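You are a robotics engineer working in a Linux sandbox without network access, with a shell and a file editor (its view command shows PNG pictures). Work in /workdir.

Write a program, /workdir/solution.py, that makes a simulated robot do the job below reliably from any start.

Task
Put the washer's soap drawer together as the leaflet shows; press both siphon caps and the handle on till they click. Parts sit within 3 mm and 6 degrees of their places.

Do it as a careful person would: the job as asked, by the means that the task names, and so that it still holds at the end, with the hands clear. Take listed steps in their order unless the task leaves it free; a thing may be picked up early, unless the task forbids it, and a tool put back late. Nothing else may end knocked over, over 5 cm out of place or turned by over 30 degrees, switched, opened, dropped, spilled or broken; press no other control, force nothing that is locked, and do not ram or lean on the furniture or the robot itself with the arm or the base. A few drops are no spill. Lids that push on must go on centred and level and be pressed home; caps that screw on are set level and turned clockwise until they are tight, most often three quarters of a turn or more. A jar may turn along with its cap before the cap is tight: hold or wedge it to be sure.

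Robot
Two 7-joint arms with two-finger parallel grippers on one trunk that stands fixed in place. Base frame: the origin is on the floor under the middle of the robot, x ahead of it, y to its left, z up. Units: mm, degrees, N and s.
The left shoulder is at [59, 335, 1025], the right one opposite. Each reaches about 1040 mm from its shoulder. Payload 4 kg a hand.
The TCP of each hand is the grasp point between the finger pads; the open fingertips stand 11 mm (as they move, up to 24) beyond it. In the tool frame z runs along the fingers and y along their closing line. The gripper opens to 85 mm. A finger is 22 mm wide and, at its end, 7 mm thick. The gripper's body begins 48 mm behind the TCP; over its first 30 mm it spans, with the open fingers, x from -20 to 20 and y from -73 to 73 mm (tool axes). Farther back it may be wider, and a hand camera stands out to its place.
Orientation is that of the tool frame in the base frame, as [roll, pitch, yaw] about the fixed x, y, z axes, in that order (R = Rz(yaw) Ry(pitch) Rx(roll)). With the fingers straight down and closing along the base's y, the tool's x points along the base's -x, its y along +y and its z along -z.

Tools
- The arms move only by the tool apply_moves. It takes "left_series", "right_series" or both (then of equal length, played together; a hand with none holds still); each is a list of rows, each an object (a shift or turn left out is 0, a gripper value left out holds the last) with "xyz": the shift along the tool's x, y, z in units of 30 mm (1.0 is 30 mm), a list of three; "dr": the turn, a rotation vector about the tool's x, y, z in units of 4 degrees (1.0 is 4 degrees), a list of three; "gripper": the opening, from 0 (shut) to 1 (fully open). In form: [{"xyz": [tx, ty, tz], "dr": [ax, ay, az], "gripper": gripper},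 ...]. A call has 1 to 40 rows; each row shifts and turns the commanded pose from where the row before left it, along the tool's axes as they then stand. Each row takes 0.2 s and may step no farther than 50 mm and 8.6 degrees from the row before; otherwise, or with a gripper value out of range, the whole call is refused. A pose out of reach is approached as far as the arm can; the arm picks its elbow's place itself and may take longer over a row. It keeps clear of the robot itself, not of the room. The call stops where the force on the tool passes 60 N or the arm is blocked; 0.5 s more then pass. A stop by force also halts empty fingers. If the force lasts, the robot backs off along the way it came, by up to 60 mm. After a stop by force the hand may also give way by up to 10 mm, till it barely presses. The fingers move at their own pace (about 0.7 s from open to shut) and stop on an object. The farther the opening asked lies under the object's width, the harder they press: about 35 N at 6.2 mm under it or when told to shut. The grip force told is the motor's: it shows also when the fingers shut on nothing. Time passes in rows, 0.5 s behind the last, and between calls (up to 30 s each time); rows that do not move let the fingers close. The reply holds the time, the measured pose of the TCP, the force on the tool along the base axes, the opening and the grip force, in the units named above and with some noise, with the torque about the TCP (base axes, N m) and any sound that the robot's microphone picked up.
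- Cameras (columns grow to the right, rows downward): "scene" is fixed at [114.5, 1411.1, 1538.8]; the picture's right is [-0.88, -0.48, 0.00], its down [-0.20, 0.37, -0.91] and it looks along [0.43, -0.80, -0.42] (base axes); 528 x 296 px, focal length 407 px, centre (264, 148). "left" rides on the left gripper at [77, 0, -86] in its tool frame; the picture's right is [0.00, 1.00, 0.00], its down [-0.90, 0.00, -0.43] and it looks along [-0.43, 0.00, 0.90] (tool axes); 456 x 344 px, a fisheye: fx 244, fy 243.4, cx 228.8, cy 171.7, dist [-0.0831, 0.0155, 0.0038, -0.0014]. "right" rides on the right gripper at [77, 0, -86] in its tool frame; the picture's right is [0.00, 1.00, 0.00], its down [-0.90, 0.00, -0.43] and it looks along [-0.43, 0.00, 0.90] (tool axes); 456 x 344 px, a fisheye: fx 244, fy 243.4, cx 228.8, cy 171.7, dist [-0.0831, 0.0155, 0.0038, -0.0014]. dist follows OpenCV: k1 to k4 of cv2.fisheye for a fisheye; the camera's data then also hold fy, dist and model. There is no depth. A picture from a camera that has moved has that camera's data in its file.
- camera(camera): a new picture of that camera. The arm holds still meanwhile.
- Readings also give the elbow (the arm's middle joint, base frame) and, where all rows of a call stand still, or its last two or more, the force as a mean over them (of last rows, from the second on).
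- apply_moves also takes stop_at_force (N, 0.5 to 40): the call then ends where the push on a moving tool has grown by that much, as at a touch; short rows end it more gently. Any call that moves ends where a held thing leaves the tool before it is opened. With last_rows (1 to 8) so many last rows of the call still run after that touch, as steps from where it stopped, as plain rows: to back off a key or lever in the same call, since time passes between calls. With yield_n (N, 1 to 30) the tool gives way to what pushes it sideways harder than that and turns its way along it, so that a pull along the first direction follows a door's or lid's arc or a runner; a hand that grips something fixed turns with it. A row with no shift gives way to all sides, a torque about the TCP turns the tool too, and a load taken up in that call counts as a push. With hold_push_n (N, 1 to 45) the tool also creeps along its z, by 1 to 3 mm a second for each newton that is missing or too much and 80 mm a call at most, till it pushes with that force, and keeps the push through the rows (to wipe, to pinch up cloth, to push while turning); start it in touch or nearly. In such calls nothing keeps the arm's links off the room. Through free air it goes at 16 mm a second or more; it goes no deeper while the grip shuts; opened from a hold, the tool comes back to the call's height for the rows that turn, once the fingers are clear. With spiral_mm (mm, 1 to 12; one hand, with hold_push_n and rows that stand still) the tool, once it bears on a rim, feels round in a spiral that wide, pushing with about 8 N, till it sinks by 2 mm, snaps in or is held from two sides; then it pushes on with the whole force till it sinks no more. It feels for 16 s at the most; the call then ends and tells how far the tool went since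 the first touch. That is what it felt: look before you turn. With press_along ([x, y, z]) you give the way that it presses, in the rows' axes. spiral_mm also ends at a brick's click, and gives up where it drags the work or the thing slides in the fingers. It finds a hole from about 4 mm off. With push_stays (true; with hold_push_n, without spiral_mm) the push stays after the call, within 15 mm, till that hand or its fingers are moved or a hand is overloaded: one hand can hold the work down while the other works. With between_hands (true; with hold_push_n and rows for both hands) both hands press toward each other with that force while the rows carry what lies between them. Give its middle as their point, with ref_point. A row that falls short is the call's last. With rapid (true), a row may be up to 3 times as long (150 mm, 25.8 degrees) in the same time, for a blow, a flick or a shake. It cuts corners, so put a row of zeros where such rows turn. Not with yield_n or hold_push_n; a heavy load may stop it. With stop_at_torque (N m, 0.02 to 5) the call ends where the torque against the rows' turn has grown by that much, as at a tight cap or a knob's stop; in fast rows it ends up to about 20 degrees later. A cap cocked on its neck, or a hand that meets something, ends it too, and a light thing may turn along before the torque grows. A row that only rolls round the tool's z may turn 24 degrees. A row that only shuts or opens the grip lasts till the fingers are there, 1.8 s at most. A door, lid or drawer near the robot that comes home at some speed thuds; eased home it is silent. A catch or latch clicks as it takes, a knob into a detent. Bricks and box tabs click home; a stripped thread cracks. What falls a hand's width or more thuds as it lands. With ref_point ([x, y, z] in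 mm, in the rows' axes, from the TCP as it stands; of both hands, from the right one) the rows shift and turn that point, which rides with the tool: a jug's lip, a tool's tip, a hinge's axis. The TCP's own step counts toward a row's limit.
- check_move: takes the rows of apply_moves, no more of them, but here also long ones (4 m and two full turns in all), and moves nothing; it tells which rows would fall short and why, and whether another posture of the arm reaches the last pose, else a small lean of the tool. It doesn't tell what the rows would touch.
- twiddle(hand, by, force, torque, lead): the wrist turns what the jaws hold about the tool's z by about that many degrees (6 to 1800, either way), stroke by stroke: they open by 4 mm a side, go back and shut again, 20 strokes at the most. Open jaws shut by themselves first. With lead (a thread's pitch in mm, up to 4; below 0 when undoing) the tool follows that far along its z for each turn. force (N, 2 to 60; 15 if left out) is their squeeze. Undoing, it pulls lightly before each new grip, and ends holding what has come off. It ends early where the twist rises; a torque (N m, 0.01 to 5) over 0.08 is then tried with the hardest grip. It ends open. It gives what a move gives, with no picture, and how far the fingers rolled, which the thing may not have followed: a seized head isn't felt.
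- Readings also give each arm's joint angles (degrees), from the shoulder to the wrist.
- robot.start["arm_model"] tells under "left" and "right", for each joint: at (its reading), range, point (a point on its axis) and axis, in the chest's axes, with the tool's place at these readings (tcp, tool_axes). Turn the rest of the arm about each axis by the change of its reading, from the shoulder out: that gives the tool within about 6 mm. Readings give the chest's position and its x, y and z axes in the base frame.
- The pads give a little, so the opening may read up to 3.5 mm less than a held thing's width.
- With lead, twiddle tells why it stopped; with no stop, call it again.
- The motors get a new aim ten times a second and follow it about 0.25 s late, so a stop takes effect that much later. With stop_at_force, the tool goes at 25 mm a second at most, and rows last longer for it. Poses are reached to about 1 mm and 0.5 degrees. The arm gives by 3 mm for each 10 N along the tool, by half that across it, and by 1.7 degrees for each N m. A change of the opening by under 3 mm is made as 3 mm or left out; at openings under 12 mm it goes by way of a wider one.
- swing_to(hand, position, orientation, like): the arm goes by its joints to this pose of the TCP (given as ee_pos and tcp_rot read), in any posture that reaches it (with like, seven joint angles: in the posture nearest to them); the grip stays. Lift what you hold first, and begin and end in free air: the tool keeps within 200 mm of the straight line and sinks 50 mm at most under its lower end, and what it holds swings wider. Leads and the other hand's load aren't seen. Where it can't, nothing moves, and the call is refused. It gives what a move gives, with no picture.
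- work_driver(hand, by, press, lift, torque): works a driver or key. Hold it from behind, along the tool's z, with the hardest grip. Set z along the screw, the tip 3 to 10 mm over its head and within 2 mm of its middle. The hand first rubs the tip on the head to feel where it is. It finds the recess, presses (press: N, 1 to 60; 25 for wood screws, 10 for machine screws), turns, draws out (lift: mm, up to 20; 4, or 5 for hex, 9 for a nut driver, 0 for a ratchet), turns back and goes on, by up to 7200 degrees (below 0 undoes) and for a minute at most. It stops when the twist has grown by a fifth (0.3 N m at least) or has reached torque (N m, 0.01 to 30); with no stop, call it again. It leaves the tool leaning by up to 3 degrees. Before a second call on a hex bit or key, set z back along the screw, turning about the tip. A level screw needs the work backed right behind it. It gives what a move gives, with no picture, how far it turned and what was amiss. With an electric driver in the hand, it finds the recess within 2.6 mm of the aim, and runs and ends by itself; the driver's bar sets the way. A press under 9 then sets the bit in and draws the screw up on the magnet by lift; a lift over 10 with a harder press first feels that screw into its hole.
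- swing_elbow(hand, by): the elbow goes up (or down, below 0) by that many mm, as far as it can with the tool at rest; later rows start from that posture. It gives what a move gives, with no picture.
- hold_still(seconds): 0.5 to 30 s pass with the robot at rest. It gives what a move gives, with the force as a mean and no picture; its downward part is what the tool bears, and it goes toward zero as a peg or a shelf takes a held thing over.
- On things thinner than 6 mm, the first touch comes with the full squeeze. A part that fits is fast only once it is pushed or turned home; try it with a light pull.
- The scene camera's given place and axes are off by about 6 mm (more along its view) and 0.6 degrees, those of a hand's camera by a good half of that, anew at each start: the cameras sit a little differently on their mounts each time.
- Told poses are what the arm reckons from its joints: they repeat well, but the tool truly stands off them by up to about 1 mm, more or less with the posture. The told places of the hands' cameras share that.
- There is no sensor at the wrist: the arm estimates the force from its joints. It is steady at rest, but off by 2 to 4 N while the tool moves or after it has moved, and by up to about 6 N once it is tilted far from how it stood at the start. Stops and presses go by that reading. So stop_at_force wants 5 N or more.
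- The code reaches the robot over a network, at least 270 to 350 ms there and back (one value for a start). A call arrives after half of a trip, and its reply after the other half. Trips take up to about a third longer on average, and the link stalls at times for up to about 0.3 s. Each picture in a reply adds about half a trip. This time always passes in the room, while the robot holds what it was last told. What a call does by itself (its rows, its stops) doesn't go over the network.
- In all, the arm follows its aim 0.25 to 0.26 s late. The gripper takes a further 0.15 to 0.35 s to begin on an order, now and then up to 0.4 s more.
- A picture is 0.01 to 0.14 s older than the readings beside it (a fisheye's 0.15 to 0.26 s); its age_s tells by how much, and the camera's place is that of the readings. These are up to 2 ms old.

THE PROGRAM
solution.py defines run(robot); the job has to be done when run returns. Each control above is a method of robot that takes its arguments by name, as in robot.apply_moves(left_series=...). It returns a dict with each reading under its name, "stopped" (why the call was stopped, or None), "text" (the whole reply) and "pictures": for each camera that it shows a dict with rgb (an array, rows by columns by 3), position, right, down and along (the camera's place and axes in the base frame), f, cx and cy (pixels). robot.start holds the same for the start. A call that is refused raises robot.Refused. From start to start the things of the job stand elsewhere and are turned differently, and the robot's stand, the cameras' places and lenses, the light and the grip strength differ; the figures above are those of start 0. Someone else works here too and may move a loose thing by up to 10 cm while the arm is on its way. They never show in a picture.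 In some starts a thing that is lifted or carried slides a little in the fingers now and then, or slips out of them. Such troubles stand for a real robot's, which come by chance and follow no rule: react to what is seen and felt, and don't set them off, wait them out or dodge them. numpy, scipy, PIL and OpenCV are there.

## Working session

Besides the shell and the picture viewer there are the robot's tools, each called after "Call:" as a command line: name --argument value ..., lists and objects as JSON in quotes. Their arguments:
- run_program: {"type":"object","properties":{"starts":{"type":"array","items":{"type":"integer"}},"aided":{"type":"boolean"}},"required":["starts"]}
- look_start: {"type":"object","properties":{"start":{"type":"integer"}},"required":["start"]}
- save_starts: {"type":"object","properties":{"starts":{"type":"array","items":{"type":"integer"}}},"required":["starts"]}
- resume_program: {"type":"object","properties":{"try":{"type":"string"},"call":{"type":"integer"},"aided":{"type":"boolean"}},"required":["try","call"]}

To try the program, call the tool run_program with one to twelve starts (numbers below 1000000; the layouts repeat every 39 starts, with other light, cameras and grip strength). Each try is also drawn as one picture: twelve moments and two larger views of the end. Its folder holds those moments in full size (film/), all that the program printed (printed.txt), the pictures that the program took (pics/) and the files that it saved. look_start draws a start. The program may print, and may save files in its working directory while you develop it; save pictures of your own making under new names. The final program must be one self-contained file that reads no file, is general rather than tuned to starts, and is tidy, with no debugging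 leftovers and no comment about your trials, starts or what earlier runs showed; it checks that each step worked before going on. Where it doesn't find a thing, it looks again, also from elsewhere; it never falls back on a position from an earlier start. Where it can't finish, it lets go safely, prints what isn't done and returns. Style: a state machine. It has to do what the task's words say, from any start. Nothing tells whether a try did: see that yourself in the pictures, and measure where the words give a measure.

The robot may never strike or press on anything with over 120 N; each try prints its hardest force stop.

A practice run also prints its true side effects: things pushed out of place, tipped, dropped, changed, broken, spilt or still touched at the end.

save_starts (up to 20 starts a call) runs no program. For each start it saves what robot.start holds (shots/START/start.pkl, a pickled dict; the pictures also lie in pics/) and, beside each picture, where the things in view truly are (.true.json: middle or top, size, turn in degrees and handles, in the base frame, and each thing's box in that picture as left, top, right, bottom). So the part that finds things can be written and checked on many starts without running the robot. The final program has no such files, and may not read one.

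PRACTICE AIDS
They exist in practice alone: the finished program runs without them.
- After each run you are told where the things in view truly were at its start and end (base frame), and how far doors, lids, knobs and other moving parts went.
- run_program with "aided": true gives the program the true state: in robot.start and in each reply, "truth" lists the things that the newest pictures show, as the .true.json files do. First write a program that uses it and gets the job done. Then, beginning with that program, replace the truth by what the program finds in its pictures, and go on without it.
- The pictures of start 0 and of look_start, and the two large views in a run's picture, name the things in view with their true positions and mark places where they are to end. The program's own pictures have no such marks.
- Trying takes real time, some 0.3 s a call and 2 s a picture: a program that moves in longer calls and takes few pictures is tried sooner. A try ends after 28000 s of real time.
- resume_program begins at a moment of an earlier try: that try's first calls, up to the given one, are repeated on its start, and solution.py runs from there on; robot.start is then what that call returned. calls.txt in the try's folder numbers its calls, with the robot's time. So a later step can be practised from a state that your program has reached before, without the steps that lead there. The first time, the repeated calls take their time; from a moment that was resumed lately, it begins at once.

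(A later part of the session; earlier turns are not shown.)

```bash
cd /workdir; tail -n 50 src/20_shapes.py; head -n 48 src/30_vision.py; cat src/40_arm.py
```

```text
SHELL_STANDS = shift(55, -20)
CAP = Shape(rods=[(0, 0, 0, CAP_LENGTH - 2, CAP_RADIUS), (0, 0, CAP_LENGTH - 2, CAP_LENGTH, CAP_RADIUS - 1.8)])
LONG_DIVIDER = Shape(
    [(-115.5, 115.5, -2, 2, 0, 52), (-33, 3, -2, 2, 52, 70)]
    + [box for x in NEAR_SLOTS for box in cheeks(x, 5, 6, 2.5, 5.5, (2, 45), along=1)]
    + [box for x in FAR_SLOTS for box in cheeks(x, -5, 6, 2.5, 5.5, (2, 45), along=1)])
TAB = (-12.5, 12.5, -2, 2, 48, 68)
PLATE = Shape([(-31.3, 31.3, -2, 2, 0, 48), TAB], spacing=2.5)
SIEVE = Shape([(-31.3, 31.3, -2, 2, 0, 7), TAB, (-31.3, 31.3, -2, 2, 41, 48)] + mirrored([(23.5, 31.3, -2, 2, 7, 41)], 0),
              spacing=2.5)
COVER = Shape([(-47, 47, -35, 35, 6, 9), (-29.5, -3, -5.5, 5.5, 9, 26)] + mirrored([(42.5, 45.5, -30.5, 30.5, 0, 6)], 0)
              + mirrored([(-45.5, 45.5, 27.5, 30.5, 0, 6)], 1), holes=[((22, 0, 9), Z, 16), ((22, 0, 6), -Z, 16)])
PANEL = Shape(
    [(-80, 80, -4, 4, 0, 80)] + mirrored([(45.5, 50, -12, -4, 6, 54), (38.5, 50, -12, -8.5, 6, 54)], 0),
    holes=[((x, 4 * side, HOLE_HEIGHT), side * Y, 3.5) for x in (-35, 35) for side in (-1, 1)])
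HANDLE = Shape([(-50, 50, -8, 8, 21, 35)], spacing=2.5, rounding=2.7,
               rods=[rod for x in (-35, 35) for rod in ((x, 0, PEG_LENGTH, 21, 7), (x, 0, 0, PEG_LENGTH, 2.8))])


# ------------------------------------------------------------------ the hand, in its tool frame

FULL_OPENING = 85.0
EYE = pose((77, 0, -86), np.column_stack([Y, heading(180, -25.5), heading(180, 64.5)]))
JAWS = Shape([(-11, 11, -30, 30, 0, 20)], spacing=7)
OPEN_PADS = Lines(mirrored([(-11.1, 8.4, 42.7, 42.7, 10.2, 10.2), (-11.1, -11.1, 42.7, 42.7, -25, 10.2),
                            (8.4, 8.4, 42.8, 51.3, 10.2, 10.2), (8.4, 8.4, 45.9, 45.9, -25, 10.2)], 1))


def fingertip(opening):
    """How far the fingertips stand beyond the TCP."""
    return np.sqrt(57.0 ** 2 - (opening / 2 - 6.5) ** 2) - 33.0


@lru_cache(maxsize=None)
def hand_shape(opening):
    half, tip = opening / 2, fingertip(opening)
    knuckle, crank = np.array([half + 25, tip - 50]), np.array([56 + opening / 7, -64 - opening * 0.28])
    boxes = [(-11, 11, half, half + 7.5, tip - 37.5, tip), (-8, 8, half, half + 13, tip - 38, tip - 5),
             (-14, 14, half + 2, half + 17, tip - 50, tip - 37), (-14, 14, half + 2, half + 26, tip - 55, tip - 42)]
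    for share in np.linspace(0, 1, 6):
        y, z = knuckle + (crank - knuckle) * share
        boxes.append((-14, 14, y - 7, y + 7, z - 7, z + 7))
        y, z = (half + 10) * (1 - share) + 13 * share, (tip - 55) * (1 - share) - 80 * share
        boxes.append((-19, 19, y - 7, y + 7, z - 7, z + 7))
    return Shape(mirrored(boxes, 1) + [(-20, 20, -28, 28, -70, -48), (-20, 20, -44, 44, -100, -62),
                                       (-59, -30, -16, 16, -122, -79), (62, 99, -17, 17, -115, -79),
                                       (35, 65, -17, 17, -126, -100), (35, 84, -47, 47, -168, -141)],
                 rods=[(0, 0, -320, -98, 42)], spacing=6)


# ------------------------------------------------------------------ pictures

def play(shifts, turns, axes=np.eye(3)):
    """How far a pose may be off, along and about three axes."""
    return block_diag(axes * shifts, axes * turns)


STEADY_VIEW, LOOSE_MOUNT = play(0.35, 0.08), play((3, 3, 6), 0.4)
FAR_OFF = 1e4
Evidence = namedtuple("Evidence", "view likeness depth")


def best_of(results):
    """The best of some results that are given as (merit, what was found)."""
    return max(results, key=lambda result: result[0])


def sample(image, pixels, method=cv2.INTER_LINEAR):
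    """Values of an image at a two-dimensional array of pixels."""
    pixels = pixels.astype(np.float32)
    return cv2.remap(image, pixels[..., 0], pixels[..., 1], method)


def in_sight(eye, points, bodies, grown=-0.1):
    """Which of the points have none of the bodies between them and the eye."""
    rays, reach = unit(points - eye), np.linalg.norm(points - eye, axis=1)
    seen = np.ones(len(points), bool)
    for body in bodies:
        seen[seen] = body.entry(eye, rays[seen], grown) > reach[seen] - 0.5
    return seen


class View:
    """A hand camera's picture, the place it was taken from, and the hands that hide part of it."""

    def __init__(self, picture, arm, tool, hands, steady=STEADY_VIEW):
        self.picture, self.rgb = picture, np.asarray(picture["rgb"], np.float32)
        self.focal = np.array([picture["f"], picture.get("fy", picture["f"])])
        self.centre = np.array([picture["cx"], picture["cy"]])
        self.lens = np.r_[np.asarray(picture["dist"], float)[::-1], 1.0]
        self.arm, self.told, self.hands = arm, tool @ EYE, hands
        self.drift, self.steady, self.casts = np.zeros(6), steady, {}

    @property
    def pose(self):
        return self.told @ nudge(self.arm.mount + self.drift)

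    @property
# ------------------------------------------------------------------ the arms

UPPER_ARM, FOREARM, WRIST = 421.0, 314.0, 309.0
USUAL_POSTURE = [-40, 18, -13, 90, 0, 75, 60]
FOREARM_SHAPE = Shape(rods=[(0, 0, -45, FOREARM, 48)], spacing=15)

# The wrist's distance from the shoulder, the forearm's roll, the wrist's bend and twist, and the axis of the bend.
Posture = namedtuple("Posture", "reach roll bend twist hinge")


def blend(start, end, step=30.0, turn_step=7.5):
    """Poses in even steps along the straight way from one pose to another."""
    way = offset(start, end)
    count = max(1, int(np.ceil(max(np.linalg.norm(way[:3]) / step, np.linalg.norm(way[3:]) / turn_step) - 1e-6)))
    return list(start @ nudge(np.arange(1, count + 1)[:, None] / count * way))


class Arm:
    """One arm: its reach, its moves, its camera and the part it holds."""

    def __init__(self, robot, name, readings):
        self.robot, self.name, self.readings = robot, name, readings
        self.side = 1 if name == "left" else -1
        self.shoulder = np.array([59.0, 335.0 * self.side, 1025.0])
        self.mount, self.white = np.zeros(6), np.full(3, 210, np.float32)
        self.aim, self.load, self.hold, self.way_back, self.clicks = self.tool, None, None, None, 0

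    def reading(self, key):
        return np.asarray(self.readings[f"{self.name}_{key}"], float)

    @property
    def tool(self):
        return pose(self.reading("ee_pos"), Rotation.from_euler("xyz", self.reading("tcp_rot"), degrees=True).as_matrix())

    @property
    def opening(self):
        return float(np.clip(self.reading("opening"), 0, FULL_OPENING))

    @property
    def flipped(self):
        """Whether the shoulder or the wrist is bent or twisted the other way than usual."""
        angles = self.reading("joint angles")
        return (abs(angles[0]) > 105 or abs(angles[2]) > 120 or angles[5] < 0
                or abs(self.side * angles[6] - self.posture(self.tool).twist) > 180)

    @property
    def hand(self):
        return Body(hand_shape(round(self.opening)), self.tool)

    @property
    def limbs(self):
        wrist = carry(self.tool, -WRIST * Z)
        return [self.hand, Body(FOREARM_SHAPE, frame_of(wrist, self.reading("elbow") - wrist, (1, 2, 3)))]

    def joints(self, tools):
        """Where the wrist and the elbow will be at these tool poses."""
        wrist = tools[..., :3, 3] - WRIST * tools[..., :3, 2]
        span = wrist - self.shoulder
        reach = np.linalg.norm(span, axis=-1, keepdims=True)
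        along = np.minimum((UPPER_ARM ** 2 - FOREARM ** 2 + reach ** 2) / (2 * reach), UPPER_ARM)
        outward = unit(np.cross(Z, span)) * self.side
        up = unit(np.cross(span, outward)) * self.side
        return wrist, self.shoulder + unit(span) * along + (0.988 * up + 0.155 * outward) * np.sqrt(UPPER_ARM ** 2 - along ** 2)

    def bones(self, tool):
        """Points along the middle of the arm, from the back of the hand to the shoulder."""
        corners = [carry(tool, -130 * Z), *self.joints(tool), self.shoulder]
        return np.vstack([np.linspace(start, end, 9) for start, end in zip(corners, corners[1:])])

    def posture(self, tools):
        """How the arm will stand at these tool poses."""
        (wrist, elbow), forward = self.joints(tools), tools[..., :3, 2]
        forearm = unit(wrist - elbow)
        hinge = unit(np.cross(forward, forearm))
        twist = np.degrees(np.arctan2((hinge * tools[..., :3, 0]).sum(-1), (hinge * tools[..., :3, 1]).sum(-1)))
        return Posture(np.linalg.norm(wrist - self.shoulder, axis=-1), angle(hinge, np.cross(forearm, elbow - self.shoulder)),
                       angle(forearm, forward), twist, hinge)

    def trespass(self, tools):
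        """How far the wrist would be over on the other arm's side."""
        return np.maximum(-self.side * (tools[..., 1, 3] - WRIST * tools[..., 1, 2]), 0)

    def slack(self, tools):
        """Roughly how many degrees the tightest joint has to spare at these tool poses."""
        tools = np.asarray(tools)
        reach, roll, bend, twist, _ = self.posture(tools)
        return np.min([(724 - reach) / 2, (reach - 280) / 2, (105 - roll) / 1.5, bend - 20, 111 - bend, 158 - np.abs(twist),
                       (270 - self.trespass(tools)) / 3], axis=0)

    def sweep(self, corners):
        """Poses along straight lines through the corners; the wrist untwists the way it can."""
        poses, all_twists = [], self.posture(np.array(corners)).twist
        all_twists[0] += 360 * np.round((self.side * self.reading("joint angles")[6] - all_twists[0]) / 360)
        for start, end, twists in zip(corners, corners[1:], zip(all_twists, all_twists[1:])):
            stride = 30.0 if self.load else 42.0
            count = 1 + int(max(apart(start, end)[0] / stride, angle(start[:3, 2], end[:3, 2]) / 4,
                                abs(twists[1] - twists[0]) / 7))
            for share in np.arange(1, count + 1) / count:
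                between = start + (end - start) * share
                hinge = self.posture(frame_of(between[:3, 3], between[:3, 2], (1, 2, 3))).hinge
                poses.append(frame_of(between[:3, 3], between[:3, 2], hinge)
                             @ turn(Z, twists[0] + (twists[1] - twists[0]) * share))
        return poses

    def call(self, rows, **options):
        return self.note(self.robot.apply_moves(**{f"{self.name}_series": rows}, **options))

    def swing(self, goal):
        """Goes by the joints to a pose in the usual posture; tells whether there was a way."""
        angles = Rotation.from_matrix(goal[:3, :3]).as_euler("xyz", degrees=True)
        try:
            self.note(self.robot.swing_to(hand=self.name, position=goal[:3, 3].tolist(), orientation=angles.tolist(),
                                          like=USUAL_POSTURE))
        except self.robot.Refused:
            return False
        self.aim = self.tool
        return True

    def raise_elbow(self):
        elbow, usual = self.reading("elbow"), self.joints(self.tool)[1]
        if np.linalg.norm(elbow - usual) > 75 and elbow[2] < usual[2] - 3:
            self.note(self.robot.swing_elbow(hand=self.name, by=float(usual[2] - elbow[2])))

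    def can_follow(self, poses):
        rows = self.rows(poses[::-1 - len(poses) // 40][::-1], np.inf, np.inf)
        return "fall short" not in self.robot.check_move(**{f"{self.name}_series": rows})["text"]

    def note(self, reply):
        self.readings.update(reply)
        sounds = " ".join(line for line in reply["text"].splitlines() if "heard" in line)
        self.clicks += sounds.count("snap") + sounds.count("click") - sounds.count("pop")
        if self.load:
            self.load.pose = self.tool @ inverse(self.hold)
        return reply["stopped"]

    def rows(self, poses, step, turn_step):
        steps = [self.aim]
        for target in poses:
            steps += blend(steps[-1], target, step, turn_step)
        ways = [offset(before, after) for before, after in zip(steps, steps[1:])]
        return [{"xyz": (way[:3] / 30).tolist(), "dr": (way[3:] / 4).tolist()} for way in ways]

    def follow(self, poses, step=45.0, turn_step=8.4, **options):
        """Runs through the poses; returns why it was stopped, or None."""
        rows, stopped = self.rows(poses, step, turn_step) + [{}, {}], None
        while rows and not stopped:
            stopped, rows = self.call(rows[:40], **options), rows[40:]
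        self.aim = self.tool if stopped else poses[-1]
        if self.load and not self.holding():
            raise Trouble(f"the {self.load.name} left the fingers")
        return stopped

    def move(self, poses, step=45.0, within=2.5):
        """A move through free air, which has to arrive; what is left over is taken out once."""
        stopped = self.follow(poses, step)
        distance, degrees = apart(self.tool, poses[-1])
        if not stopped and within < max(distance, 2 * degrees) < 15:
            self.aim = self.tool
            stopped = self.follow(poses[-1:])
            distance, degrees = apart(self.tool, poses[-1])
        if stopped or distance > 4 or degrees > 2:
            self.aim = self.tool
            raise Trouble(f"the {self.name} hand did not get to its place ({stopped or 'out of reach'})")

    def trim(self, target):
        self.move([target], within=0.9)

    def feel_round(self, way):
        """Feels in a small spiral for the hole, pushing lightly along a way."""
        self.call([{}] * 3, hold_push_n=10, spiral_mm=4, press_along=(way @ self.tool[:3, :3]).tolist())
        self.aim = self.tool

    def push(self, way, force, depth=45.0):
        """Pushes harder step by step, giving way to the side, till something clicks; then it eases off."""
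        rest, clicks, start = self.reading("force"), self.clicks, self.tool
        for _ in range(20):
            felt = self.reading("force") - rest
            if self.clicks > clicks or -felt @ way > force or (self.tool - start)[:3, 3] @ way > depth:
                break
            if self.follow([pose(3 * way + 0.3 * (felt - way * (felt @ way))) @ self.aim]):
                break
        self.follow([self.tool], step=8)
        return self.clicks > clicks

    def set_fingers(self, opening):
        self.call([{"gripper": min(opening / FULL_OPENING, 1.0)}, {}, {}])

    def open_round(self, width, gap):
        self.set_fingers(max(width + 2 * gap, 13))

    def grasp(self, part, grip):
        self.set_fingers(0)
        if not self.holding() or not part.narrowest(grip) - 4.5 < self.opening < grip.width + 2.5:
            raise Trouble(f"the fingers did not get hold of the {part.name}")

    def holding(self):
        return self.opening > 0.8 and self.reading("grasp_force") > 8
```

```bash
cd /workdir; cat src/50_parts.py
```

```text
# ------------------------------------------------------------------ the parts

Grip = namedtuple("Grip", "hold width cost")
LEANS = (0, -10, 10, -20, 20, -30, 30)
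STEEP_LEANS = (0, -15, 15, -30, 30, -38, 38, -45, 45, -52, 52)
HALF_TURN = turn(Z, 180)


def pinches(point, closing, approach, width, depth, leans=(0,), cost=0.0):
    """Grips on a point of a part, leant about the closing line, with the camera on either side.
    The lowest corner of the fingertips goes 'depth' beyond the point."""
    for lean, side in itertools.product(leans, (1, -1)):
        forward = carry(turn(closing, lean), unit(approach))
        beyond = (depth - 11 * abs(np.sin(np.radians(lean)))) / np.cos(np.radians(lean))
        tcp = np.asarray(point, float) - (fingertip(width) - beyond) * forward
        yield Grip(frame_of(tcp, forward, side * closing), width, cost + 0.15 * abs(lean))


def deepest(grip, points):
    """How far inside the outline of the pads the deepest of some points of a part lies."""
    x, _, z = carry(inverse(grip.hold), points).T
    return np.minimum(11 - np.abs(x), fingertip(grip.width) - z).max(initial=0)


def corner_first(half, side, top, lean):
    """The way into a gap that is a millimetre wider than the part: one corner dips in and is
    laid against its wall, and the other then swings down past the opposite wall."""
    leant = turn(Y, side * lean, about=side * half * X)
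    touch = side * (1.0 - 4.5 * np.tan(np.radians(lean)))
    return [shift(-side * 2.5, 0, top + 7) @ leant, shift(-side * 2.5, 0, top - 4.5) @ leant,
            shift(touch, 0, top - 4.5) @ leant, shift(side, 0, top - 4.5), shift(0, 0, top - 8)]


class Part(Body):
    """A part of the kit: how it can lie, how it is held, and how it goes to its place.
    Its goal is given in the frame of its base; it goes there against its own z."""

    rests = (turn(X, 90), turn(X, -90))
    twins, lookalikes = (np.eye(4),), ()
    clicks = passes = False
    hardest_push, least_gap = 50.0, 1.7

    def __init__(self, name, shape, colour, base, goal, rack=None):
        super().__init__(shape, None, colour)
        self.name, self.base, self.goal, self.rack = name, base, goal, rack
        self.fitted = self.clicked = False

    @property
    def down(self):
        """The way down, in the part's own axes."""
        return -self.pose[2, :3]

    @property
    def place(self):
        return self.base.pose @ self.goal

    def levelled(self):
        """Its pose without a tilt of a few degrees, since a part that nearly lies flat mostly does lie flat."""
        down = unit(np.where(np.abs(self.down) < 0.09, 0, self.down))
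        return self.pose @ turn(np.cross(down, self.down), angle(down, self.down), self.shape.middle)

    def marks(self, up_to=np.inf):
        """Some points on it, up to a height over its foot, that a picture of it should show."""
        points = self.shape.creases[0]
        points = points[points[:, 2] <= up_to]
        return carry(self.pose, points[::1 + len(points) // 30])

    def sides(self):
        """For each picture that is taken before it is gripped, the sides to take it from."""
        return [[heading(azimuth, 80) for azimuth in range(0, 360, 90)], [heading(azimuth, 45) for azimuth in range(0, 360, 30)]]

    def sides_for_aiming(self):
        """The same for the pictures that are taken when it is held before its place."""
        return [[self.place[:3, 1] * side + 0.7 * Z for side in (-1, 1)]]

    def grips(self):
        """Grips with which it can go to its place."""
        raise NotImplementedError

    def loose_grips(self):
        """Grips with which it can be put down elsewhere or passed to the other hand."""
        raise NotImplementedError

    def bite(self, grip):
        """How deep it lies between the pads, on the side where that is least."""
        across = carry(inverse(grip.hold), self.shape.hull)[:, 1]
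        return min(deepest(grip, self.shape.hull[side * across > grip.width / 2 - 0.7]) for side in (-1, 1))

    def narrowest(self, grip):
        """The least width that it can have between the pads in a grip."""
        return grip.width

    def set_downs(self):
        """Ways to put it down from which it is easier to take, each with what it costs."""
        return [(rest, 0.0) for rest in self.rests]

    def prods(self):
        """Poses of the shut fingers just behind it, from which they can push it home."""
        return []

    def topples(self):
        """Whether it will lie down by itself when it is let go as it stands."""
        return False

    def entry_path(self):
        """The poses, counted from its goal, through which it is led in."""
        raise NotImplementedError

    def guided(self, hold):
        """The pose of the tool, in the frame of the part, by which it is led in."""
        return hold

    def stations(self):
        """The shifts and turns, in the base frame, from its place to where it is held on the way in."""
        return self.place @ np.array([np.eye(4), shift(z=6) @ self.entry_path()[0]]) @ inverse(self.place)

    def in_place(self):
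        distance, degrees = self.miss()
        return distance < 2.4 and degrees < 4.8

    def engaged(self):
        """Whether it sits on its post or in its holes, pressed home or not."""
        x, y, z = carry(inverse(self.place), self.middle) - self.shape.middle
        return self.clicks and np.hypot(x, y) < 3.5 and z < PEG_LENGTH and self.miss()[1] < 9

    def miss(self):
        """How far it is from its place, in mm and in degrees."""
        centre = pose(self.shape.middle)
        return min((apart(self.place @ centre, self.pose @ twin @ centre) for twin in self.twins), key=sum)


class Cap(Part):
    """A siphon cap; its z runs from the open end to the closed one, and it lies on its +y side."""

    rests = (turn(X, -90), np.eye(4))
    twins = tuple(turn(Z, yaw) for yaw in range(0, 360, 30))
    clicks = True

    def sides(self):
        if abs(self.down[2]) > 0.8:
            return super().sides()
        return super().sides()[:1] + [[self.pose[:3, 2] * side + 0.8 * Z for side in (-1, 1)]]

    def sides_for_aiming(self):
        return [[heading(azimuth, 42) for azimuth in (-90, -65, -40, 40, 65, 90)]]

    def grips(self):
        return [grip for yaw in range(0, 180, 30)
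                for grip in pinches((0, 0, 26), heading(yaw), -Z, 2 * CAP_RADIUS, 6, LEANS[:5])]

    def loose_grips(self):
        if abs(self.down[2]) > 0.8:
            down = Z * np.sign(self.down[2])
            return [grip for yaw in range(0, 180, 30) for grip in
                    pinches(self.shape.middle - 4 * down, heading(yaw), down, 2 * CAP_RADIUS, 8, STEEP_LEANS)]
        grips = list(pinches(self.shape.middle, Z, Y, CAP_LENGTH, 8, LEANS, 12))
        for roll, height in itertools.product((0, -12, 12, -24, 24), (21, 27, 14, 32, 8, 37, 1)):
            down = carry(turn(Z, roll), Y)
            grips += pinches((0, 0, height), np.cross(Z, down), down, 2 * CAP_RADIUS, 8.5 - abs(roll) / 4,
                             STEEP_LEANS, 0.4 * abs(roll) + 0.4 * abs(height - 21))
        for skew in (-75, -60, -45, -30, -15, 15, 30, 45, 60, 75):
            closing = carry(turn(Y, skew), Z)
            grips += pinches(self.shape.middle, closing, Y, np.abs(closing) @ (2 * CAP_RADIUS, 0, CAP_LENGTH), 8, LEANS[:5], 35)
        return grips

    def narrowest(self, grip):
        """Taken askew, it may swing straight between the pads."""
        return 2 * CAP_RADIUS

    def bite(self, grip):
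        return deepest(grip, np.outer(np.arange(CAP_LENGTH - 1), Z))

    def set_downs(self):
        return [(np.eye(4), 0.0), (turn(X, -90), 60.0)]

    def prods(self):
        return [grip for yaw in range(0, 180, 30) for grip in pinches((0, 0, CAP_LENGTH + 5), heading(yaw), -Z, 0, 0, LEANS[:5])]

    def entry_path(self):
        return [shift(z=POST_TOP - FLOOR + 5), shift(z=POST_TOP - FLOOR - 10)]

    def miss(self):
        return np.linalg.norm(carry(self.place, self.shape.middle) - self.middle), angle(self.place[:3, 2], self.pose[:3, 2])

    def bore(self, view, others):
        """How plainly the picture shows the open end at z = 0 (above 0) or at the other end (below 0)."""
        for height, sign in ((0, 1), (CAP_LENGTH, -1)):
            middle, rim = (carry(self.pose, circle(1, 0.4) * radius + height * Z) for radius in (2.0, 7.8))
            facing = unit(view.eye - middle.mean(0)) @ self.pose[:3, 2] * -sign
            if facing > 0.4 and view.sees(np.vstack([middle, rim]), others).mean() > 0.85:
                inner, outer = (np.median(sample(view.rgb, view.project(ring)[None])[..., 2]) for ring in (middle, rim))
                return sign * np.clip((0.65 - inner / outer) / 0.2, -1, 1)
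        return 0.0

    def orient(self, views, others):
        """Sets its frame by the open end; tells whether the pictures showed which end that is."""
        vote = sum(self.bore(view, others) for view in views)
        if vote < 0:
            self.pose = self.pose @ turn(X, 180, about=self.shape.middle)
        if abs(self.down[2]) < 0.8:
            self.pose = self.pose @ turn(Z, np.degrees(np.arctan2(-self.down[0], self.down[1])))
        return abs(vote) > 0.5


class Plate(Part):
    """A part that stands on its edge in a rack, and is held at the top by its faces."""

    passes = True

    def sides(self):
        return [[self.pose[:3, 1] * side + 1.4 * Z for side in (-1, 1)]] if self.down[2] < -0.98 else super().sides()

    def face_grips(self, thickness, rims):
        """Grips on its faces, at points 7 mm inside its rim (x, z, the way in)."""
        return [grip for (x, z, inward), depth in itertools.product(rims, (7, 1))
                for grip in pinches((x, 0, z), Y, inward, thickness, depth, STEEP_LEANS[:7], 1.5 * (7 - depth))]

    def edge_grips(self, thickness, spans):
        """Grips from above on two of its edges (x, z, closing line, width); the firmest cost least."""
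        bites = ((thickness / 2 - 0.5, (0, -8, 8)), (thickness / 2 + 0.7, (0, -8, 8)), (7, STEEP_LEANS[:7]), (13, STEEP_LEANS[:7]))
        return [grip for (x, z, closing, width), (depth, leans) in itertools.product(spans, bites) if abs(self.down @ closing) < 0.8
                for grip in pinches((x, 0, z), closing, self.down - closing * (self.down @ closing), width, depth, leans,
                                    13 - depth + 0.1 * np.hypot(x, z - 28))]


class Divider(Plate):
    """A plate that is held by its tab and slides down between ribs."""

    twins = (np.eye(4), HALF_TURN)

    def grips(self):
        tab = self.shape.boxes[1].mean(1)
        return list(pinches(tab, Y, -Z, 4, 6.5, LEANS)) + list(pinches(tab, Y, -Z, 4, -1, LEANS[:5], 25))

    def loose_grips(self):
        half = self.shape.high[0]
        rims = [(0, 61, -Z), (0, 7, Z)] + [rim for side in (-1, 1) for rim in (
            (side * (half - 7), 24, -side * X), (side * (half - 7), 41, -Z - side * X), (side * 18, 7, Z))]
        spans = ([(0, z, X, 2 * half) for z in (3, 12, 24, 34, 45)] + [(0, z, X, 25) for z in (56, 61, 64, 67)]
                 + [(x, 34, Z, 68) for x in (-10, 0, 10)] + [(x, 24, Z, 48) for x in (-31, -25, 25, 31)])
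        return self.face_grips(4, rims) + self.edge_grips(4, spans)

    def entry_path(self):
        return corner_first(self.shape.high[0], np.sign(self.goal[0, 3]), RIM - FLOOR, 8.0)


class LongDivider(Divider):
    twins = (np.eye(4),)

    def loose_grips(self):
        rims = [(-15, 63, -Z), (-15, 7, Z), (70, 7, Z), (108, 26, -X), (-108, 26, X)] + [(x, 45, -Z) for x in (-66, 60)]
        spans = [(x, 26, Z, 52) for x in (-105, -66, 30, 58, 80, 105)] + [(-15, 35, Z, 70)]
        return self.face_grips(4, rims) + self.edge_grips(4, spans)

    def entry_path(self):
        return corner_first(self.shape.high[0], -1, RIM - FLOOR, 2.4)


class Cover(Part):
    rests = (np.eye(4),)

    def sides_for_aiming(self):
        return [[heading(azimuth, 28) for azimuth in range(0, 360, 30)]]

    def grips(self):
        knob = self.shape.boxes[1].mean(1)
        return list(pinches(knob, Y, -Z, 12, 5, LEANS[:5])) + list(pinches(knob, X, -Z, 27, 5, LEANS[:5], 8))

    def loose_grips(self):
        return self.grips() + [grip for x, side, depth in itertools.product((0, 20, -20), (-1, 1), (2, 6))
                               for grip in pinches((x, 0, 7.5), Y, side * Z, 70, depth, STEEP_LEANS[:7], 15 - depth)]

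    @property
    def passes(self):
        return self.down[2] > -0.7

    def entry_path(self):
        """Down past the tab of the divider, then up to it."""
        return [shift(-3, 0, 18), shift(-3, 0, 9.5), shift(z=8.5), shift(z=4)]


class Panel(Plate):
    lookalikes = tuple(turn(axis, 180, about=40 * Z) for axis in (X, Y, Z))

    def sides_for_aiming(self):
        return [[-self.place[:3, 1] + 0.7 * Z]]

    def grips(self):
        return [grip for x in (0, -20, 20) for grip in pinches((x, 0, 71), Y, -Z, 8, 9, LEANS[:5], abs(x))]

    def loose_grips(self):
        return (self.face_grips(8, [(0, 71, -Z), (0, 9, Z), (71, 40, -X), (-71, 40, X)])
                + self.edge_grips(8, [(x, 40, Z, 80) for x in (-70, -45, -25, 25, 45, 70)]))

    def entry_path(self):
        """One end is laid against the rail's face, and that end's hook goes over the rail first."""
        leant = turn(Y, 4.0, about=45.5 * X)
        return [shift(2, 2.5, 62) @ leant, shift(2, 2.5, 50.8) @ leant, shift(2, -0.7, 50.8) @ leant,
                shift(2, -0.7, 45.5) @ leant, shift(-1.3, -0.7, 45.5) @ leant, shift(-1, -0.7, 45.5), shift(z=41)]


class Handle(Part):
    """Its z runs from the tips of the pegs to the back of the bar."""

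    rests = (turn(X, 90), np.eye(4), turn(X, 180))
    twins = (np.eye(4), HALF_TURN)
    clicks, hardest_push, least_gap = True, 17.0, 0.6

    def sides_for_aiming(self):
        return [[heading(-100, 55)], [heading(-165, 15)], [heading(azimuth, 35) for azimuth in (60, 90, 120, 150)]]

    def grips(self):
        return [grip for side in (-1, 1) for grip in pinches((0, 0, 28), Z, side * Y, 14, 0.5)]

    def loose_grips(self):
        grips, standing = [], abs(self.down[2]) > 0.75
        down = Z * np.sign(self.down[2]) if standing else Y * np.sign(self.down[1])
        for depth in (5, 1, -2.5):
            for x in (0, -14, 14, -54.5, 54.5):
                grips += pinches((x, 0, 28), Y if standing else Z, down, 16 if standing else 14, depth, LEANS[:5],
                                 0.3 * abs(x) + 2 * (5 - depth))
            for x in (-35, 35) if depth > 0 and not standing else ():
                grips += pinches((x, 0, 8.5), X, down, 14, depth + 1, LEANS[:3], 20 - 2 * depth)
        return grips

    def set_downs(self):
        """Flat on its side; one that stands on its pegs is leant over until it will lie down."""
        if abs(self.down[2]) > 0.75:
            base = np.eye(4) if self.down[2] < 0 else turn(X, 180)
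            return [(turn(X, lean) @ base, 0.0) for lean in ((-35, 35) if self.down[2] < 0 else (-50, 50))]
        return [(turn(X, -90) @ twin, 0.0) for twin in self.twins]

    def prods(self):
        return list(pinches((0, 0, 54), Z, Y * np.sign(self.down[1]), 0, 6))

    def topples(self):
        return 0.5 < abs(self.down[2]) < 0.9

    def entry_path(self):
        return [shift(z=PEG_LENGTH + 5), shift(z=PEG_LENGTH - 2.5)]

    def guided(self, hold):
        """The finger behind the bar only just fits there; the hand leans away from the panel, about the pegs."""
        return turn(X, -2.5 - np.degrees(np.arcsin(hold[2, 2])), about=2 * Z) @ hold


def kit(shell):
    """The parts in the order of the leaflet, with their goals and the racks in which they come."""
    racks = [shift(x, y) for x, y in PLATE_RACKS]
    panel = Panel("front panel", PANEL, "grey", shell, shift(0, 132.5, 0), shift(50, 304))
    return [Cap("siphon cap", CAP, "blue", shell, shift(x, y, FLOOR + 2)) for x, y in POSTS] + [
        LongDivider("long divider", LONG_DIVIDER, "grey", shell, shift(z=FLOOR) @ turn(Z, 90), shift(-100, -20) @ turn(Z, 90)),
        Divider("short divider", PLATE, "green", shell, shift(-ROW, NEAR_SLOTS[0], FLOOR), racks[1]),
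        Divider("short divider", PLATE, "green", shell, shift(-ROW, NEAR_SLOTS[1], FLOOR), racks[0]),
        Divider("sieve", SIEVE, "black", shell, shift(ROW, FAR_SLOTS[1], FLOOR), racks[2]),
        Divider("gel flap", PLATE, "orange", shell, shift(ROW, FAR_SLOTS[0], FLOOR), racks[3]),
        Cover("softener cover", COVER, "blue", shell, shift(-ROW, 69.5, RIM - 6) @ turn(Z, -90)),
        panel,
        Handle("handle", HANDLE, "grey", panel, shift(0, 4 - PEG_LENGTH, HOLE_HEIGHT) @ turn(X, -90), shift(60, 210, 3))]
```

```bash
cd /workdir; sed -n 1,330p src/60_bench.py
```

```text
# ------------------------------------------------------------------ the work place

GAZES = unit(np.array([(across, up, 1) for across in (0, -0.35, 0.35) for up in (-0.1, -0.4)]) @ EYE[:3, :3].T)
STANCES = np.array([turn(heading(azimuth), tilt) @ turn(Z, yaw) @ turn(Y, 180)
                    for tilt in (0, 12, 24, 36, 46, 56) for azimuth in range(0, 360, 30 if tilt else 360)
                    for yaw in range(0, 360, 15)])
WIDE_BERTH = 21.0
DRAWER_TOP = (*SHELL_STANDS[:2, 3], RIM, 70, 120)
GROUND_SIZE = (TABLE.high - TABLE.low)[:2].astype(int)


@lru_cache(maxsize=60)
def tops(shape, place):
    """The squares of the ground's map that a shape at a place (as bytes) stands over, and its height there."""
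    body, eye = Body(shape, np.frombuffer(place).reshape(4, 4)), 1e6 * Z
    flat = np.clip(carry(body.pose, shape.hull)[:, :2], 0, GROUND_SIZE - 1).astype(int)
    window = tuple(slice(low, high + 1) for low, high in zip(flat.min(0), flat.max(0)))
    rays = unit(np.moveaxis(np.mgrid[window + (slice(1),)], 0, -1) - eye)[:, :, 0]
    return window, eye[2] + body.entry(eye, rays.reshape(-1, 3)).reshape(rays.shape[:2]) * rays[..., 2]


class Ground:
    """The height of all that stands on the table, for each square millimetre: what a loose part rests on."""

    def __init__(self, board, bodies):
        self.frame = board @ pose(TABLE.low * (1, 1, 0))
        heights = np.full(GROUND_SIZE, TABLE.high[2], np.float32)
        for body in bodies:
            window, top = tops(body.shape, (inverse(self.frame) @ body.pose).tobytes())
            heights[window] = np.maximum(heights[window], top)
        self.lean, self.fat = cv2.erode(heights, np.ones((4, 4))), cv2.dilate(heights, np.ones((7, 7)))

    def level(self, points):
        """Its greatest height, in the base frame, under these points."""
        squares = np.clip(np.round(carry(inverse(self.frame), points)[..., :2]).astype(int), 0, GROUND_SIZE - 1)
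        return self.fat[squares[..., 0], squares[..., 1]].max() + self.frame[2, 3]

    def lifts(self, shape, poses):
        """How far each pose of a shape would have to rise to rest on it, at the least and at the most."""
        local, points = inverse(self.frame) @ poses, np.vstack([shape.creases[0][::3], shape.skin[0][::17]])
        points = points @ local[:, :3, :3].transpose(0, 2, 1) + local[:, None, :3, 3]
        x, y = np.clip(np.round(points[..., :2]).astype(int), 0, GROUND_SIZE - 1).transpose(2, 0, 1)
        return [(heights[x, y] - points[..., 2]).max(1) for heights in (self.lean, self.fat)]

    def misfit(self, shape, poses):
        """How far each pose is sunk into it (above 0) or floats over it (below 0)."""
        return np.clip(0, *self.lifts(shape, poses))

    def settle(self, shape, poses):
        poses = np.array(poses)
        poses[:, 2, 3] += self.lifts(shape, poses)[0]
        return poses


def cheapest_first(choices, surcharge, most):
    """Yields choices, given as (cost, ...), by their whole cost.  The surcharge, which is None for
    a choice that will not do, is slow to work out; that is done for the likeliest few only."""
    priced = []
    for index in np.argsort([choice[0] for choice in choices]):
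        cost, *choice = choices[index]
        while priced and priced[0][0] <= cost:
            yield choices[heapq.heappop(priced)[1]][1:]
        extra = surcharge(*choice)
        if extra is not None:
            heapq.heappush(priced, (cost + extra, index))
            most -= 1
        if most == 0:
            break
    yield from (choices[index][1:] for _, index in sorted(priced))


class Bench:
    """What is known of the work place, and how the hands get about in it."""

    def __init__(self, robot):
        self.robot, self.readings = robot, dict(robot.start)
        self.arms = [Arm(robot, name, self.readings) for name in ("left", "right")]
        self.board, self.table, self.racks = Body(BOARD, None), Body(TABLE, None), Body(RACKS, None, "black")
        self.shell, self.leaflet = Body(SHELL, None, "grey"), Body(LEAFLET, None, "any")
        self.surrounds, self.parts = Body(SURROUNDS, None), kit(self.shell)
        self.unrest, self.random = 0, np.random.default_rng(0)

    def lay_out(self, board):
        self.board.pose = self.table.pose = self.racks.pose = self.surrounds.pose = board

    def on_board(self, x, y, z=0.0):
        return carry(self.board.pose, (x, y, z))

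    def inland(self, points):
        """How far points are from the edges of the table; below 0 they are beyond them."""
        local = carry(inverse(self.table.pose), points)[..., :2]
        return np.minimum(local - TABLE.low[:2], TABLE.high[:2] - local).min(-1)

    def things(self, *but):
        """Everything whose place is known, but for these."""
        bodies = [self.board, self.table, self.racks, self.shell, self.leaflet] + self.parts
        return [body for body in bodies if body.pose is not None and body not in but]

    def loose(self, *but):
        return [part for part in self.parts if not part.fitted and part.pose is not None and part not in but]

    def obstacles(self, *but):
        return self.things(*but) + [self.surrounds]

    def other(self, arm):
        return self.arms[arm is self.arms[0]]

    def view(self, reply, arm):
        return View(reply["pictures"][arm.name], arm, arm.tool, [arm.hand] + self.other(arm).limbs)

    def look(self, arm):
        self.readings.update(self.robot.camera(camera=arm.name))
        return self.view(self.readings, arm)

    def room(self, arm, tool, bodies, enough=WIDE_BERTH):
        """How far the hand, with what it holds or the space between its fingers, would be from these bodies."""
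        held = carry(inverse(arm.hold), arm.load.shape.hull) if arm.load else JAWS.hull
        return clearance(carry(tool, np.vstack([arm.hand.shape.hull[::3], held[::2]])), bodies, enough)

    def crowded(self, arm, tool, margin=0.0):
        """Whether an arm would come too near the other one at a tool pose."""
        other = self.other(arm)
        return (cdist(arm.bones(tool), other.bones(other.aim)).min() < 135 + margin
                or self.room(arm, tool, other.limbs, 31 + margin) < 30 + margin)

    def clear_above(self, arm, tool):
        """The lowest pose over a tool pose that gives everything a wide berth, and the room that it has."""
        poses = [shift(z=height) @ tool for height in range(0, 121, 15)]
        rooms = [self.room(arm, raised, self.obstacles(arm.load)) for raised in poses]
        return poses[np.argmax(rooms)], max(rooms)

    def detours(self, arm, start, end, chances):
        """The corners of ways between two poses: straight, over the top, and some that are drawn by lot.
        For a hand that holds a part, those that stay over the board come first."""
        ways = [[]]
        for rise, share, aside in itertools.product((0, 30, 65, 110, 170), (0, 0.6), (0 * X, -0.8 * X, 1.5 * arm.side * Y)):
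            level = max(start[2, 3], end[2, 3]) + rise
            if (rise or not aside.any()) and (chances or not share):
                ways.append([pose(aside * rise + (level - tool[2, 3]) * Z) @ righted(tool, share) for tool in (start, end)])
        for _ in range(chances):
            ways.append([pose(self.random.normal((-30, 50 * arm.side, 50), 50))
                         @ righted(tool @ shift(z=-self.random.uniform(0, 70)), self.random.random()) for tool in (start, end)])

        def overhang(corners):
            places = np.abs(carry(inverse(self.board.pose), [tool[:3, 3] for tool in corners + [start, end]]))[:, :2]
            return np.max(places - BOARD.high[:2] + 25, initial=0)

        return sorted(ways, key=overhang) if arm.load else ways

    def routes(self, arm, goal, alone, chances):
        """Clear ways from where the tool is to a pose in free air."""
        (start, first_room), (end, last_room) = self.clear_above(arm, arm.aim), self.clear_above(arm, goal)
        bodies, needed = self.obstacles(arm.load), min(first_room, last_room) - 3
        least_slack = min(arm.slack([start, end]).min(), 0) - 5
        for corners in self.detours(arm, start, end, chances):
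            poses = arm.sweep([start] + corners + [end])
            if arm.slack(poses).min() > least_slack and all(
                    self.room(arm, tool, bodies) > needed and (alone or not self.crowded(arm, tool, -15))
                    for tool in poses[::2] + poses[1::2]):
                yield blend(arm.aim, start, 15) + [start] + poses + [end] + blend(end, goal, 15)

    def go(self, arm, goal, chances=0, first=True):
        """Takes the tool to a pose in free air, if it can; if it goes first, a free hand makes way for it."""
        self.unwind(arm)
        other = self.other(arm)
        first = first and not other.load
        for poses in itertools.islice(self.routes(arm, goal, first, chances), 2 + chances // 10):
            if first and any(self.crowded(arm, tool, 40) for tool in poses[::-1]):
                self.park(other)
            if arm.can_follow(poses):
                arm.move(poses)
                return True
        return False

    def travel(self, arm, goal):
        if not self.go(arm, goal, 60):
            self.swing_away(arm)
            if not self.go(arm, goal, 60):
                raise Trouble(f"there is no clear way for the {arm.name} hand")

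    def parking_places(self, arm):
        """Where a hand may wait, the best place first; with a part in it, that is over the board."""
        spots = [self.on_board(0, 190 * arm.side, 230)] if arm.load else []
        spots.append((420, 550 * arm.side, self.board.pose[2, 3] + 280))
        return [shift(z=rise) @ pose(spot) @ turn(Z, 150 * arm.side) @ turn(Y, 180) for spot in spots for rise in (0, 90, 180)]

    def park(self, arm):
        place = self.parking_places(arm)[0]
        if apart(arm.aim, place)[0] > 20 and not self.go(arm, place, 60, False) and not self.swing_away(arm):
            raise Trouble(f"the {arm.name} hand cannot make way")

    def swing_away(self, arm):
        """Goes up high, and from there by the joints to a parking place; tells whether there was a way."""
        if arm.load and not self.other(arm).load:
            self.park(self.other(arm))
        places = self.parking_places(arm)
        arm.follow([shift(z=max(places[0][2, 3] - 20 - arm.aim[2, 3], 0)) @ arm.aim], step=20)
        return any(arm.swing(place) for place in places)

    def unwind(self, arm):
        """Brings an arm that has strayed from its usual posture back to it."""
        if arm.flipped:
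            self.swing_away(arm)
        arm.raise_elbow()

    def let_go(self, arm, gap, way_back):
        """Opens the fingers a little, draws them off what they stand round, and opens them wide above it."""
        arm.load, arm.way_back = None, way_back
        if way_back is not None:
            arm.open_round(arm.opening, gap)
            arm.move([way_back], step=12)
            arm.way_back = None
        if arm.opening < FULL_OPENING - 3:
            arm.follow([shift(z=max(self.board.pose[2, 3] + 125 - arm.aim[2, 3], 0)) @ arm.aim])
            arm.set_fingers(FULL_OPENING)

    def blocker(self, part):
        """A loose part that lies where this one has to go, or None."""
        way = np.vstack([carry(part.place @ step, part.shape.hull) for step in [np.eye(4)] + part.entry_path()])
        return next((other for other in self.loose(part) if clearance(way, [other], 5.0) < 4), None)

    def vantages(self, arms, points, wishes, leeway, distance, subject):
        """Arms and tool poses that show the points from near one of the wished-for sides, the best first."""
        busy = [body for arm in self.arms if arm.load for body in arm.limbs]
        crowd = cKDTree(np.vstack([carry(body.pose, body.shape.hull[::5]) for body in busy + [self.shell]]))
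        choices = []
        for arm, (rank, gaze), extra in itertools.product(arms, enumerate(GAZES), (0, 35, 70, 110)):
            toward = -STANCES[:, :3, :3] @ gaze
            off_wish = np.degrees(np.arccos(np.clip((toward @ unit(np.array(wishes)).T).max(1), -1, 1)))
            tools, toward, off_wish = (values[off_wish < leeway] for values in (STANCES, toward, off_wish))
            tools[:, :3, 3] = points.mean(0) + toward * (distance + extra) - tools[:, :3, :3] @ EYE[:3, 3]
            slack, twist = arm.slack(tools), arm.posture(tools).twist
            costs = (off_wish + 5 * min(rank, 2) + 0.25 * extra + 15 * (1 + tools[:, 2, 2]) + 0.5 * np.maximum(15 - slack, 0)
                     + 0.03 * arm.trespass(tools) + 0.03 * np.abs(twist - arm.posture(arm.aim).twist)
                     + 0.01 * np.linalg.norm(tools[:, :3, 3] - arm.aim[:3, 3], axis=1))
            hands = arm.hand.shape.hull[::60] @ tools[:, :3, :3].transpose(0, 2, 1) + tools[:, None, :3, 3]
            usable = ((slack > 2) & (hands[..., 2].min(1) > self.board.pose[2, 3] + 25)
                      & np.isinf(crowd.query(hands, distance_upper_bound=32)[0]).all(1))
            choices += [(cost, arm, tool) for cost, tool in zip(costs[usable], tools[usable])]

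        def hidden(arm, tool):
            if self.room(arm, tool, self.obstacles()) < WIDE_BERTH or busy and self.crowded(arm, tool):
                return None
            blinds = self.things(subject) + busy + [Body(arm.hand.shape, tool)]
            return 90 * (1 - in_sight(carry(tool, EYE[:3, 3]), points, blinds).mean())

        return cheapest_first(choices, hidden, 150)

    def look_at(self, points, wishes, distance, arms=None, subject=None):
        """A picture of the points; after setbacks it is taken from another side."""
        free = arms or [arm for arm in self.arms if not arm.load]
        wishes = carry(turn(Z, min(self.unrest, 3) * self.random.uniform(-15, 15)), wishes)
        for leeway in (35, 110):
            for arm, tool in itertools.islice(self.vantages(free, points, wishes, leeway, distance, subject), 12):
                if self.go(arm, tool):
                    return self.look(arm)
        for arm in free:
            self.swing_away(arm)
        raise Trouble("there is no place to look from")

    def patch(self, x, y, z, half_x, half_y, count=5):
        """Points spread over a level patch above the board."""
        steps = np.linspace(-1, 1, count)
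        return carry(self.board.pose, [(x + i * half_x, y + j * half_y, z) for i in steps for j in steps])

    def tour(self):
        """Pictures of the whole table."""
        return [self.look_at(self.patch(*patch), [wish], distance, [arm]) for arm in self.arms[::-1]
                for patch, wish, distance in (((10, arm.side * 270, 0, 120, 80), heading(-90 * arm.side, 85), 310),
                                              ((10, arm.side * 330, 0, 120, 50), heading(90 * arm.side, 62), 290),
                                              ((0, arm.side * 20, RIM, 110, 110), Z, 240),
                                              (DRAWER_TOP, heading(90 * arm.side, 52), 230),
                                              (DRAWER_TOP, heading(180, 55), 210))]

    # ---- measuring things

    def find_kit(self, views):
        """Sets the cameras' places and colours, and the places of the board and the shell."""
        pads = Body(OPEN_PADS, np.eye(4))
        pad_views = [view_of_pads([view for view in views if view.arm is arm]) for arm in self.arms]
        for view in pad_views:
            find_mount(view, pads)
        fit_edges([silhouette(view, "wood") for view in views], {self.board: play(15, (0.01, 0.01, 3))},
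                  [], [self.shell], reaches=(24, 18, 12, 8, 6, 4))
        self.shell.pose = self.board.pose @ SHELL_STANDS
        fit_edges(views + pad_views, {self.shell: play(3, (0.01, 0.01, 1))}, [pads],
                  reaches=(6, 5, 4, 3, 2, 2, 1.5, 1.5), mounts=True)
        if support(views, self.shell, [])[0] < 0.62:
            raise Trouble("the drawer's shell is not plain to see")
        self.lay_out(self.shell.pose @ inverse(SHELL_STANDS))
        for view in views:
            view.casts.clear()
        floor = self.patch(*SHELL_STANDS[:2, 3], FLOOR + 0.5, 55, 100, 12)
        for arm in self.arms:
            tones = np.vstack([sample(view.rgb, view.project(floor)[None])[0][view.sees(floor, [self.shell])]
                               for view in views if view.arm is arm])
            tint = tones[np.argsort(tones.sum(1))[:len(tones) // 3]].mean(0)
            arm.white = tint / tint.mean() * np.median(tones)

    def find_leaflet(self, views):
        """The leaflet stands somewhere along the back of the board, and about square to it."""
        def shown(sheet):
            return support(views, sheet, [self.shell])[0]

        def likeliest(places):
            return heapq.nlargest(4, [Body(SHEET_WITH_FRAME, place) for place in places], key=shown)

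        sheets = likeliest(self.board.pose @ shift(x, y) @ LEAFLET_STANDS for x in (0, 5) for y in range(-140, 120, 4))
        sheets = likeliest(turn(Z, yaw, sheet.pose[:3, 3]) @ shift(x, y) @ sheet.pose for sheet in sheets[:2]
                           for x, y, yaw in itertools.product((-8, -4, 0, 4), (-9, -4, 0, 4, 9), (-2, 0, 2)))
        for sheet in sheets:
            fit_edges(views, {sheet: play((4, 4, 0.01), (0.01, 0.01, 1.5))}, [], [self.shell], reaches=(4, 3, 3, 2, 1.5, 1.5))
        self.leaflet.pose = max(sheets, key=shown).pose

    def ground(self, *but):
        return Ground(self.board.pose, self.things(self.table, *but))

    def put_shell(self, place, was, *but):
        """Gives the shell a new place; the parts that are in it go along."""
        for part in self.parts:
            if (part.fitted or part.clicked) and part.pose is not None and part not in but:
                part.pose = place @ inverse(was) @ part.pose
        self.shell.pose = place

    def fit_shell(self, views, start, slack=play((1, 1.5, 0.5), (0.05, 0.05, 0.3)), free=()):
        """Measures the shell, with the free bodies, from a start; tells how well the pictures bear it out."""
        free = {self.shell: slack, **dict(free)}
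        self.put_shell(start, self.shell.pose, *free)
        fit_edges(views, free, [], self.things(*free), reaches=(5, 4, 3, 2, 1.5, 1.5))
        self.put_shell(self.shell.pose, start, *free)
```

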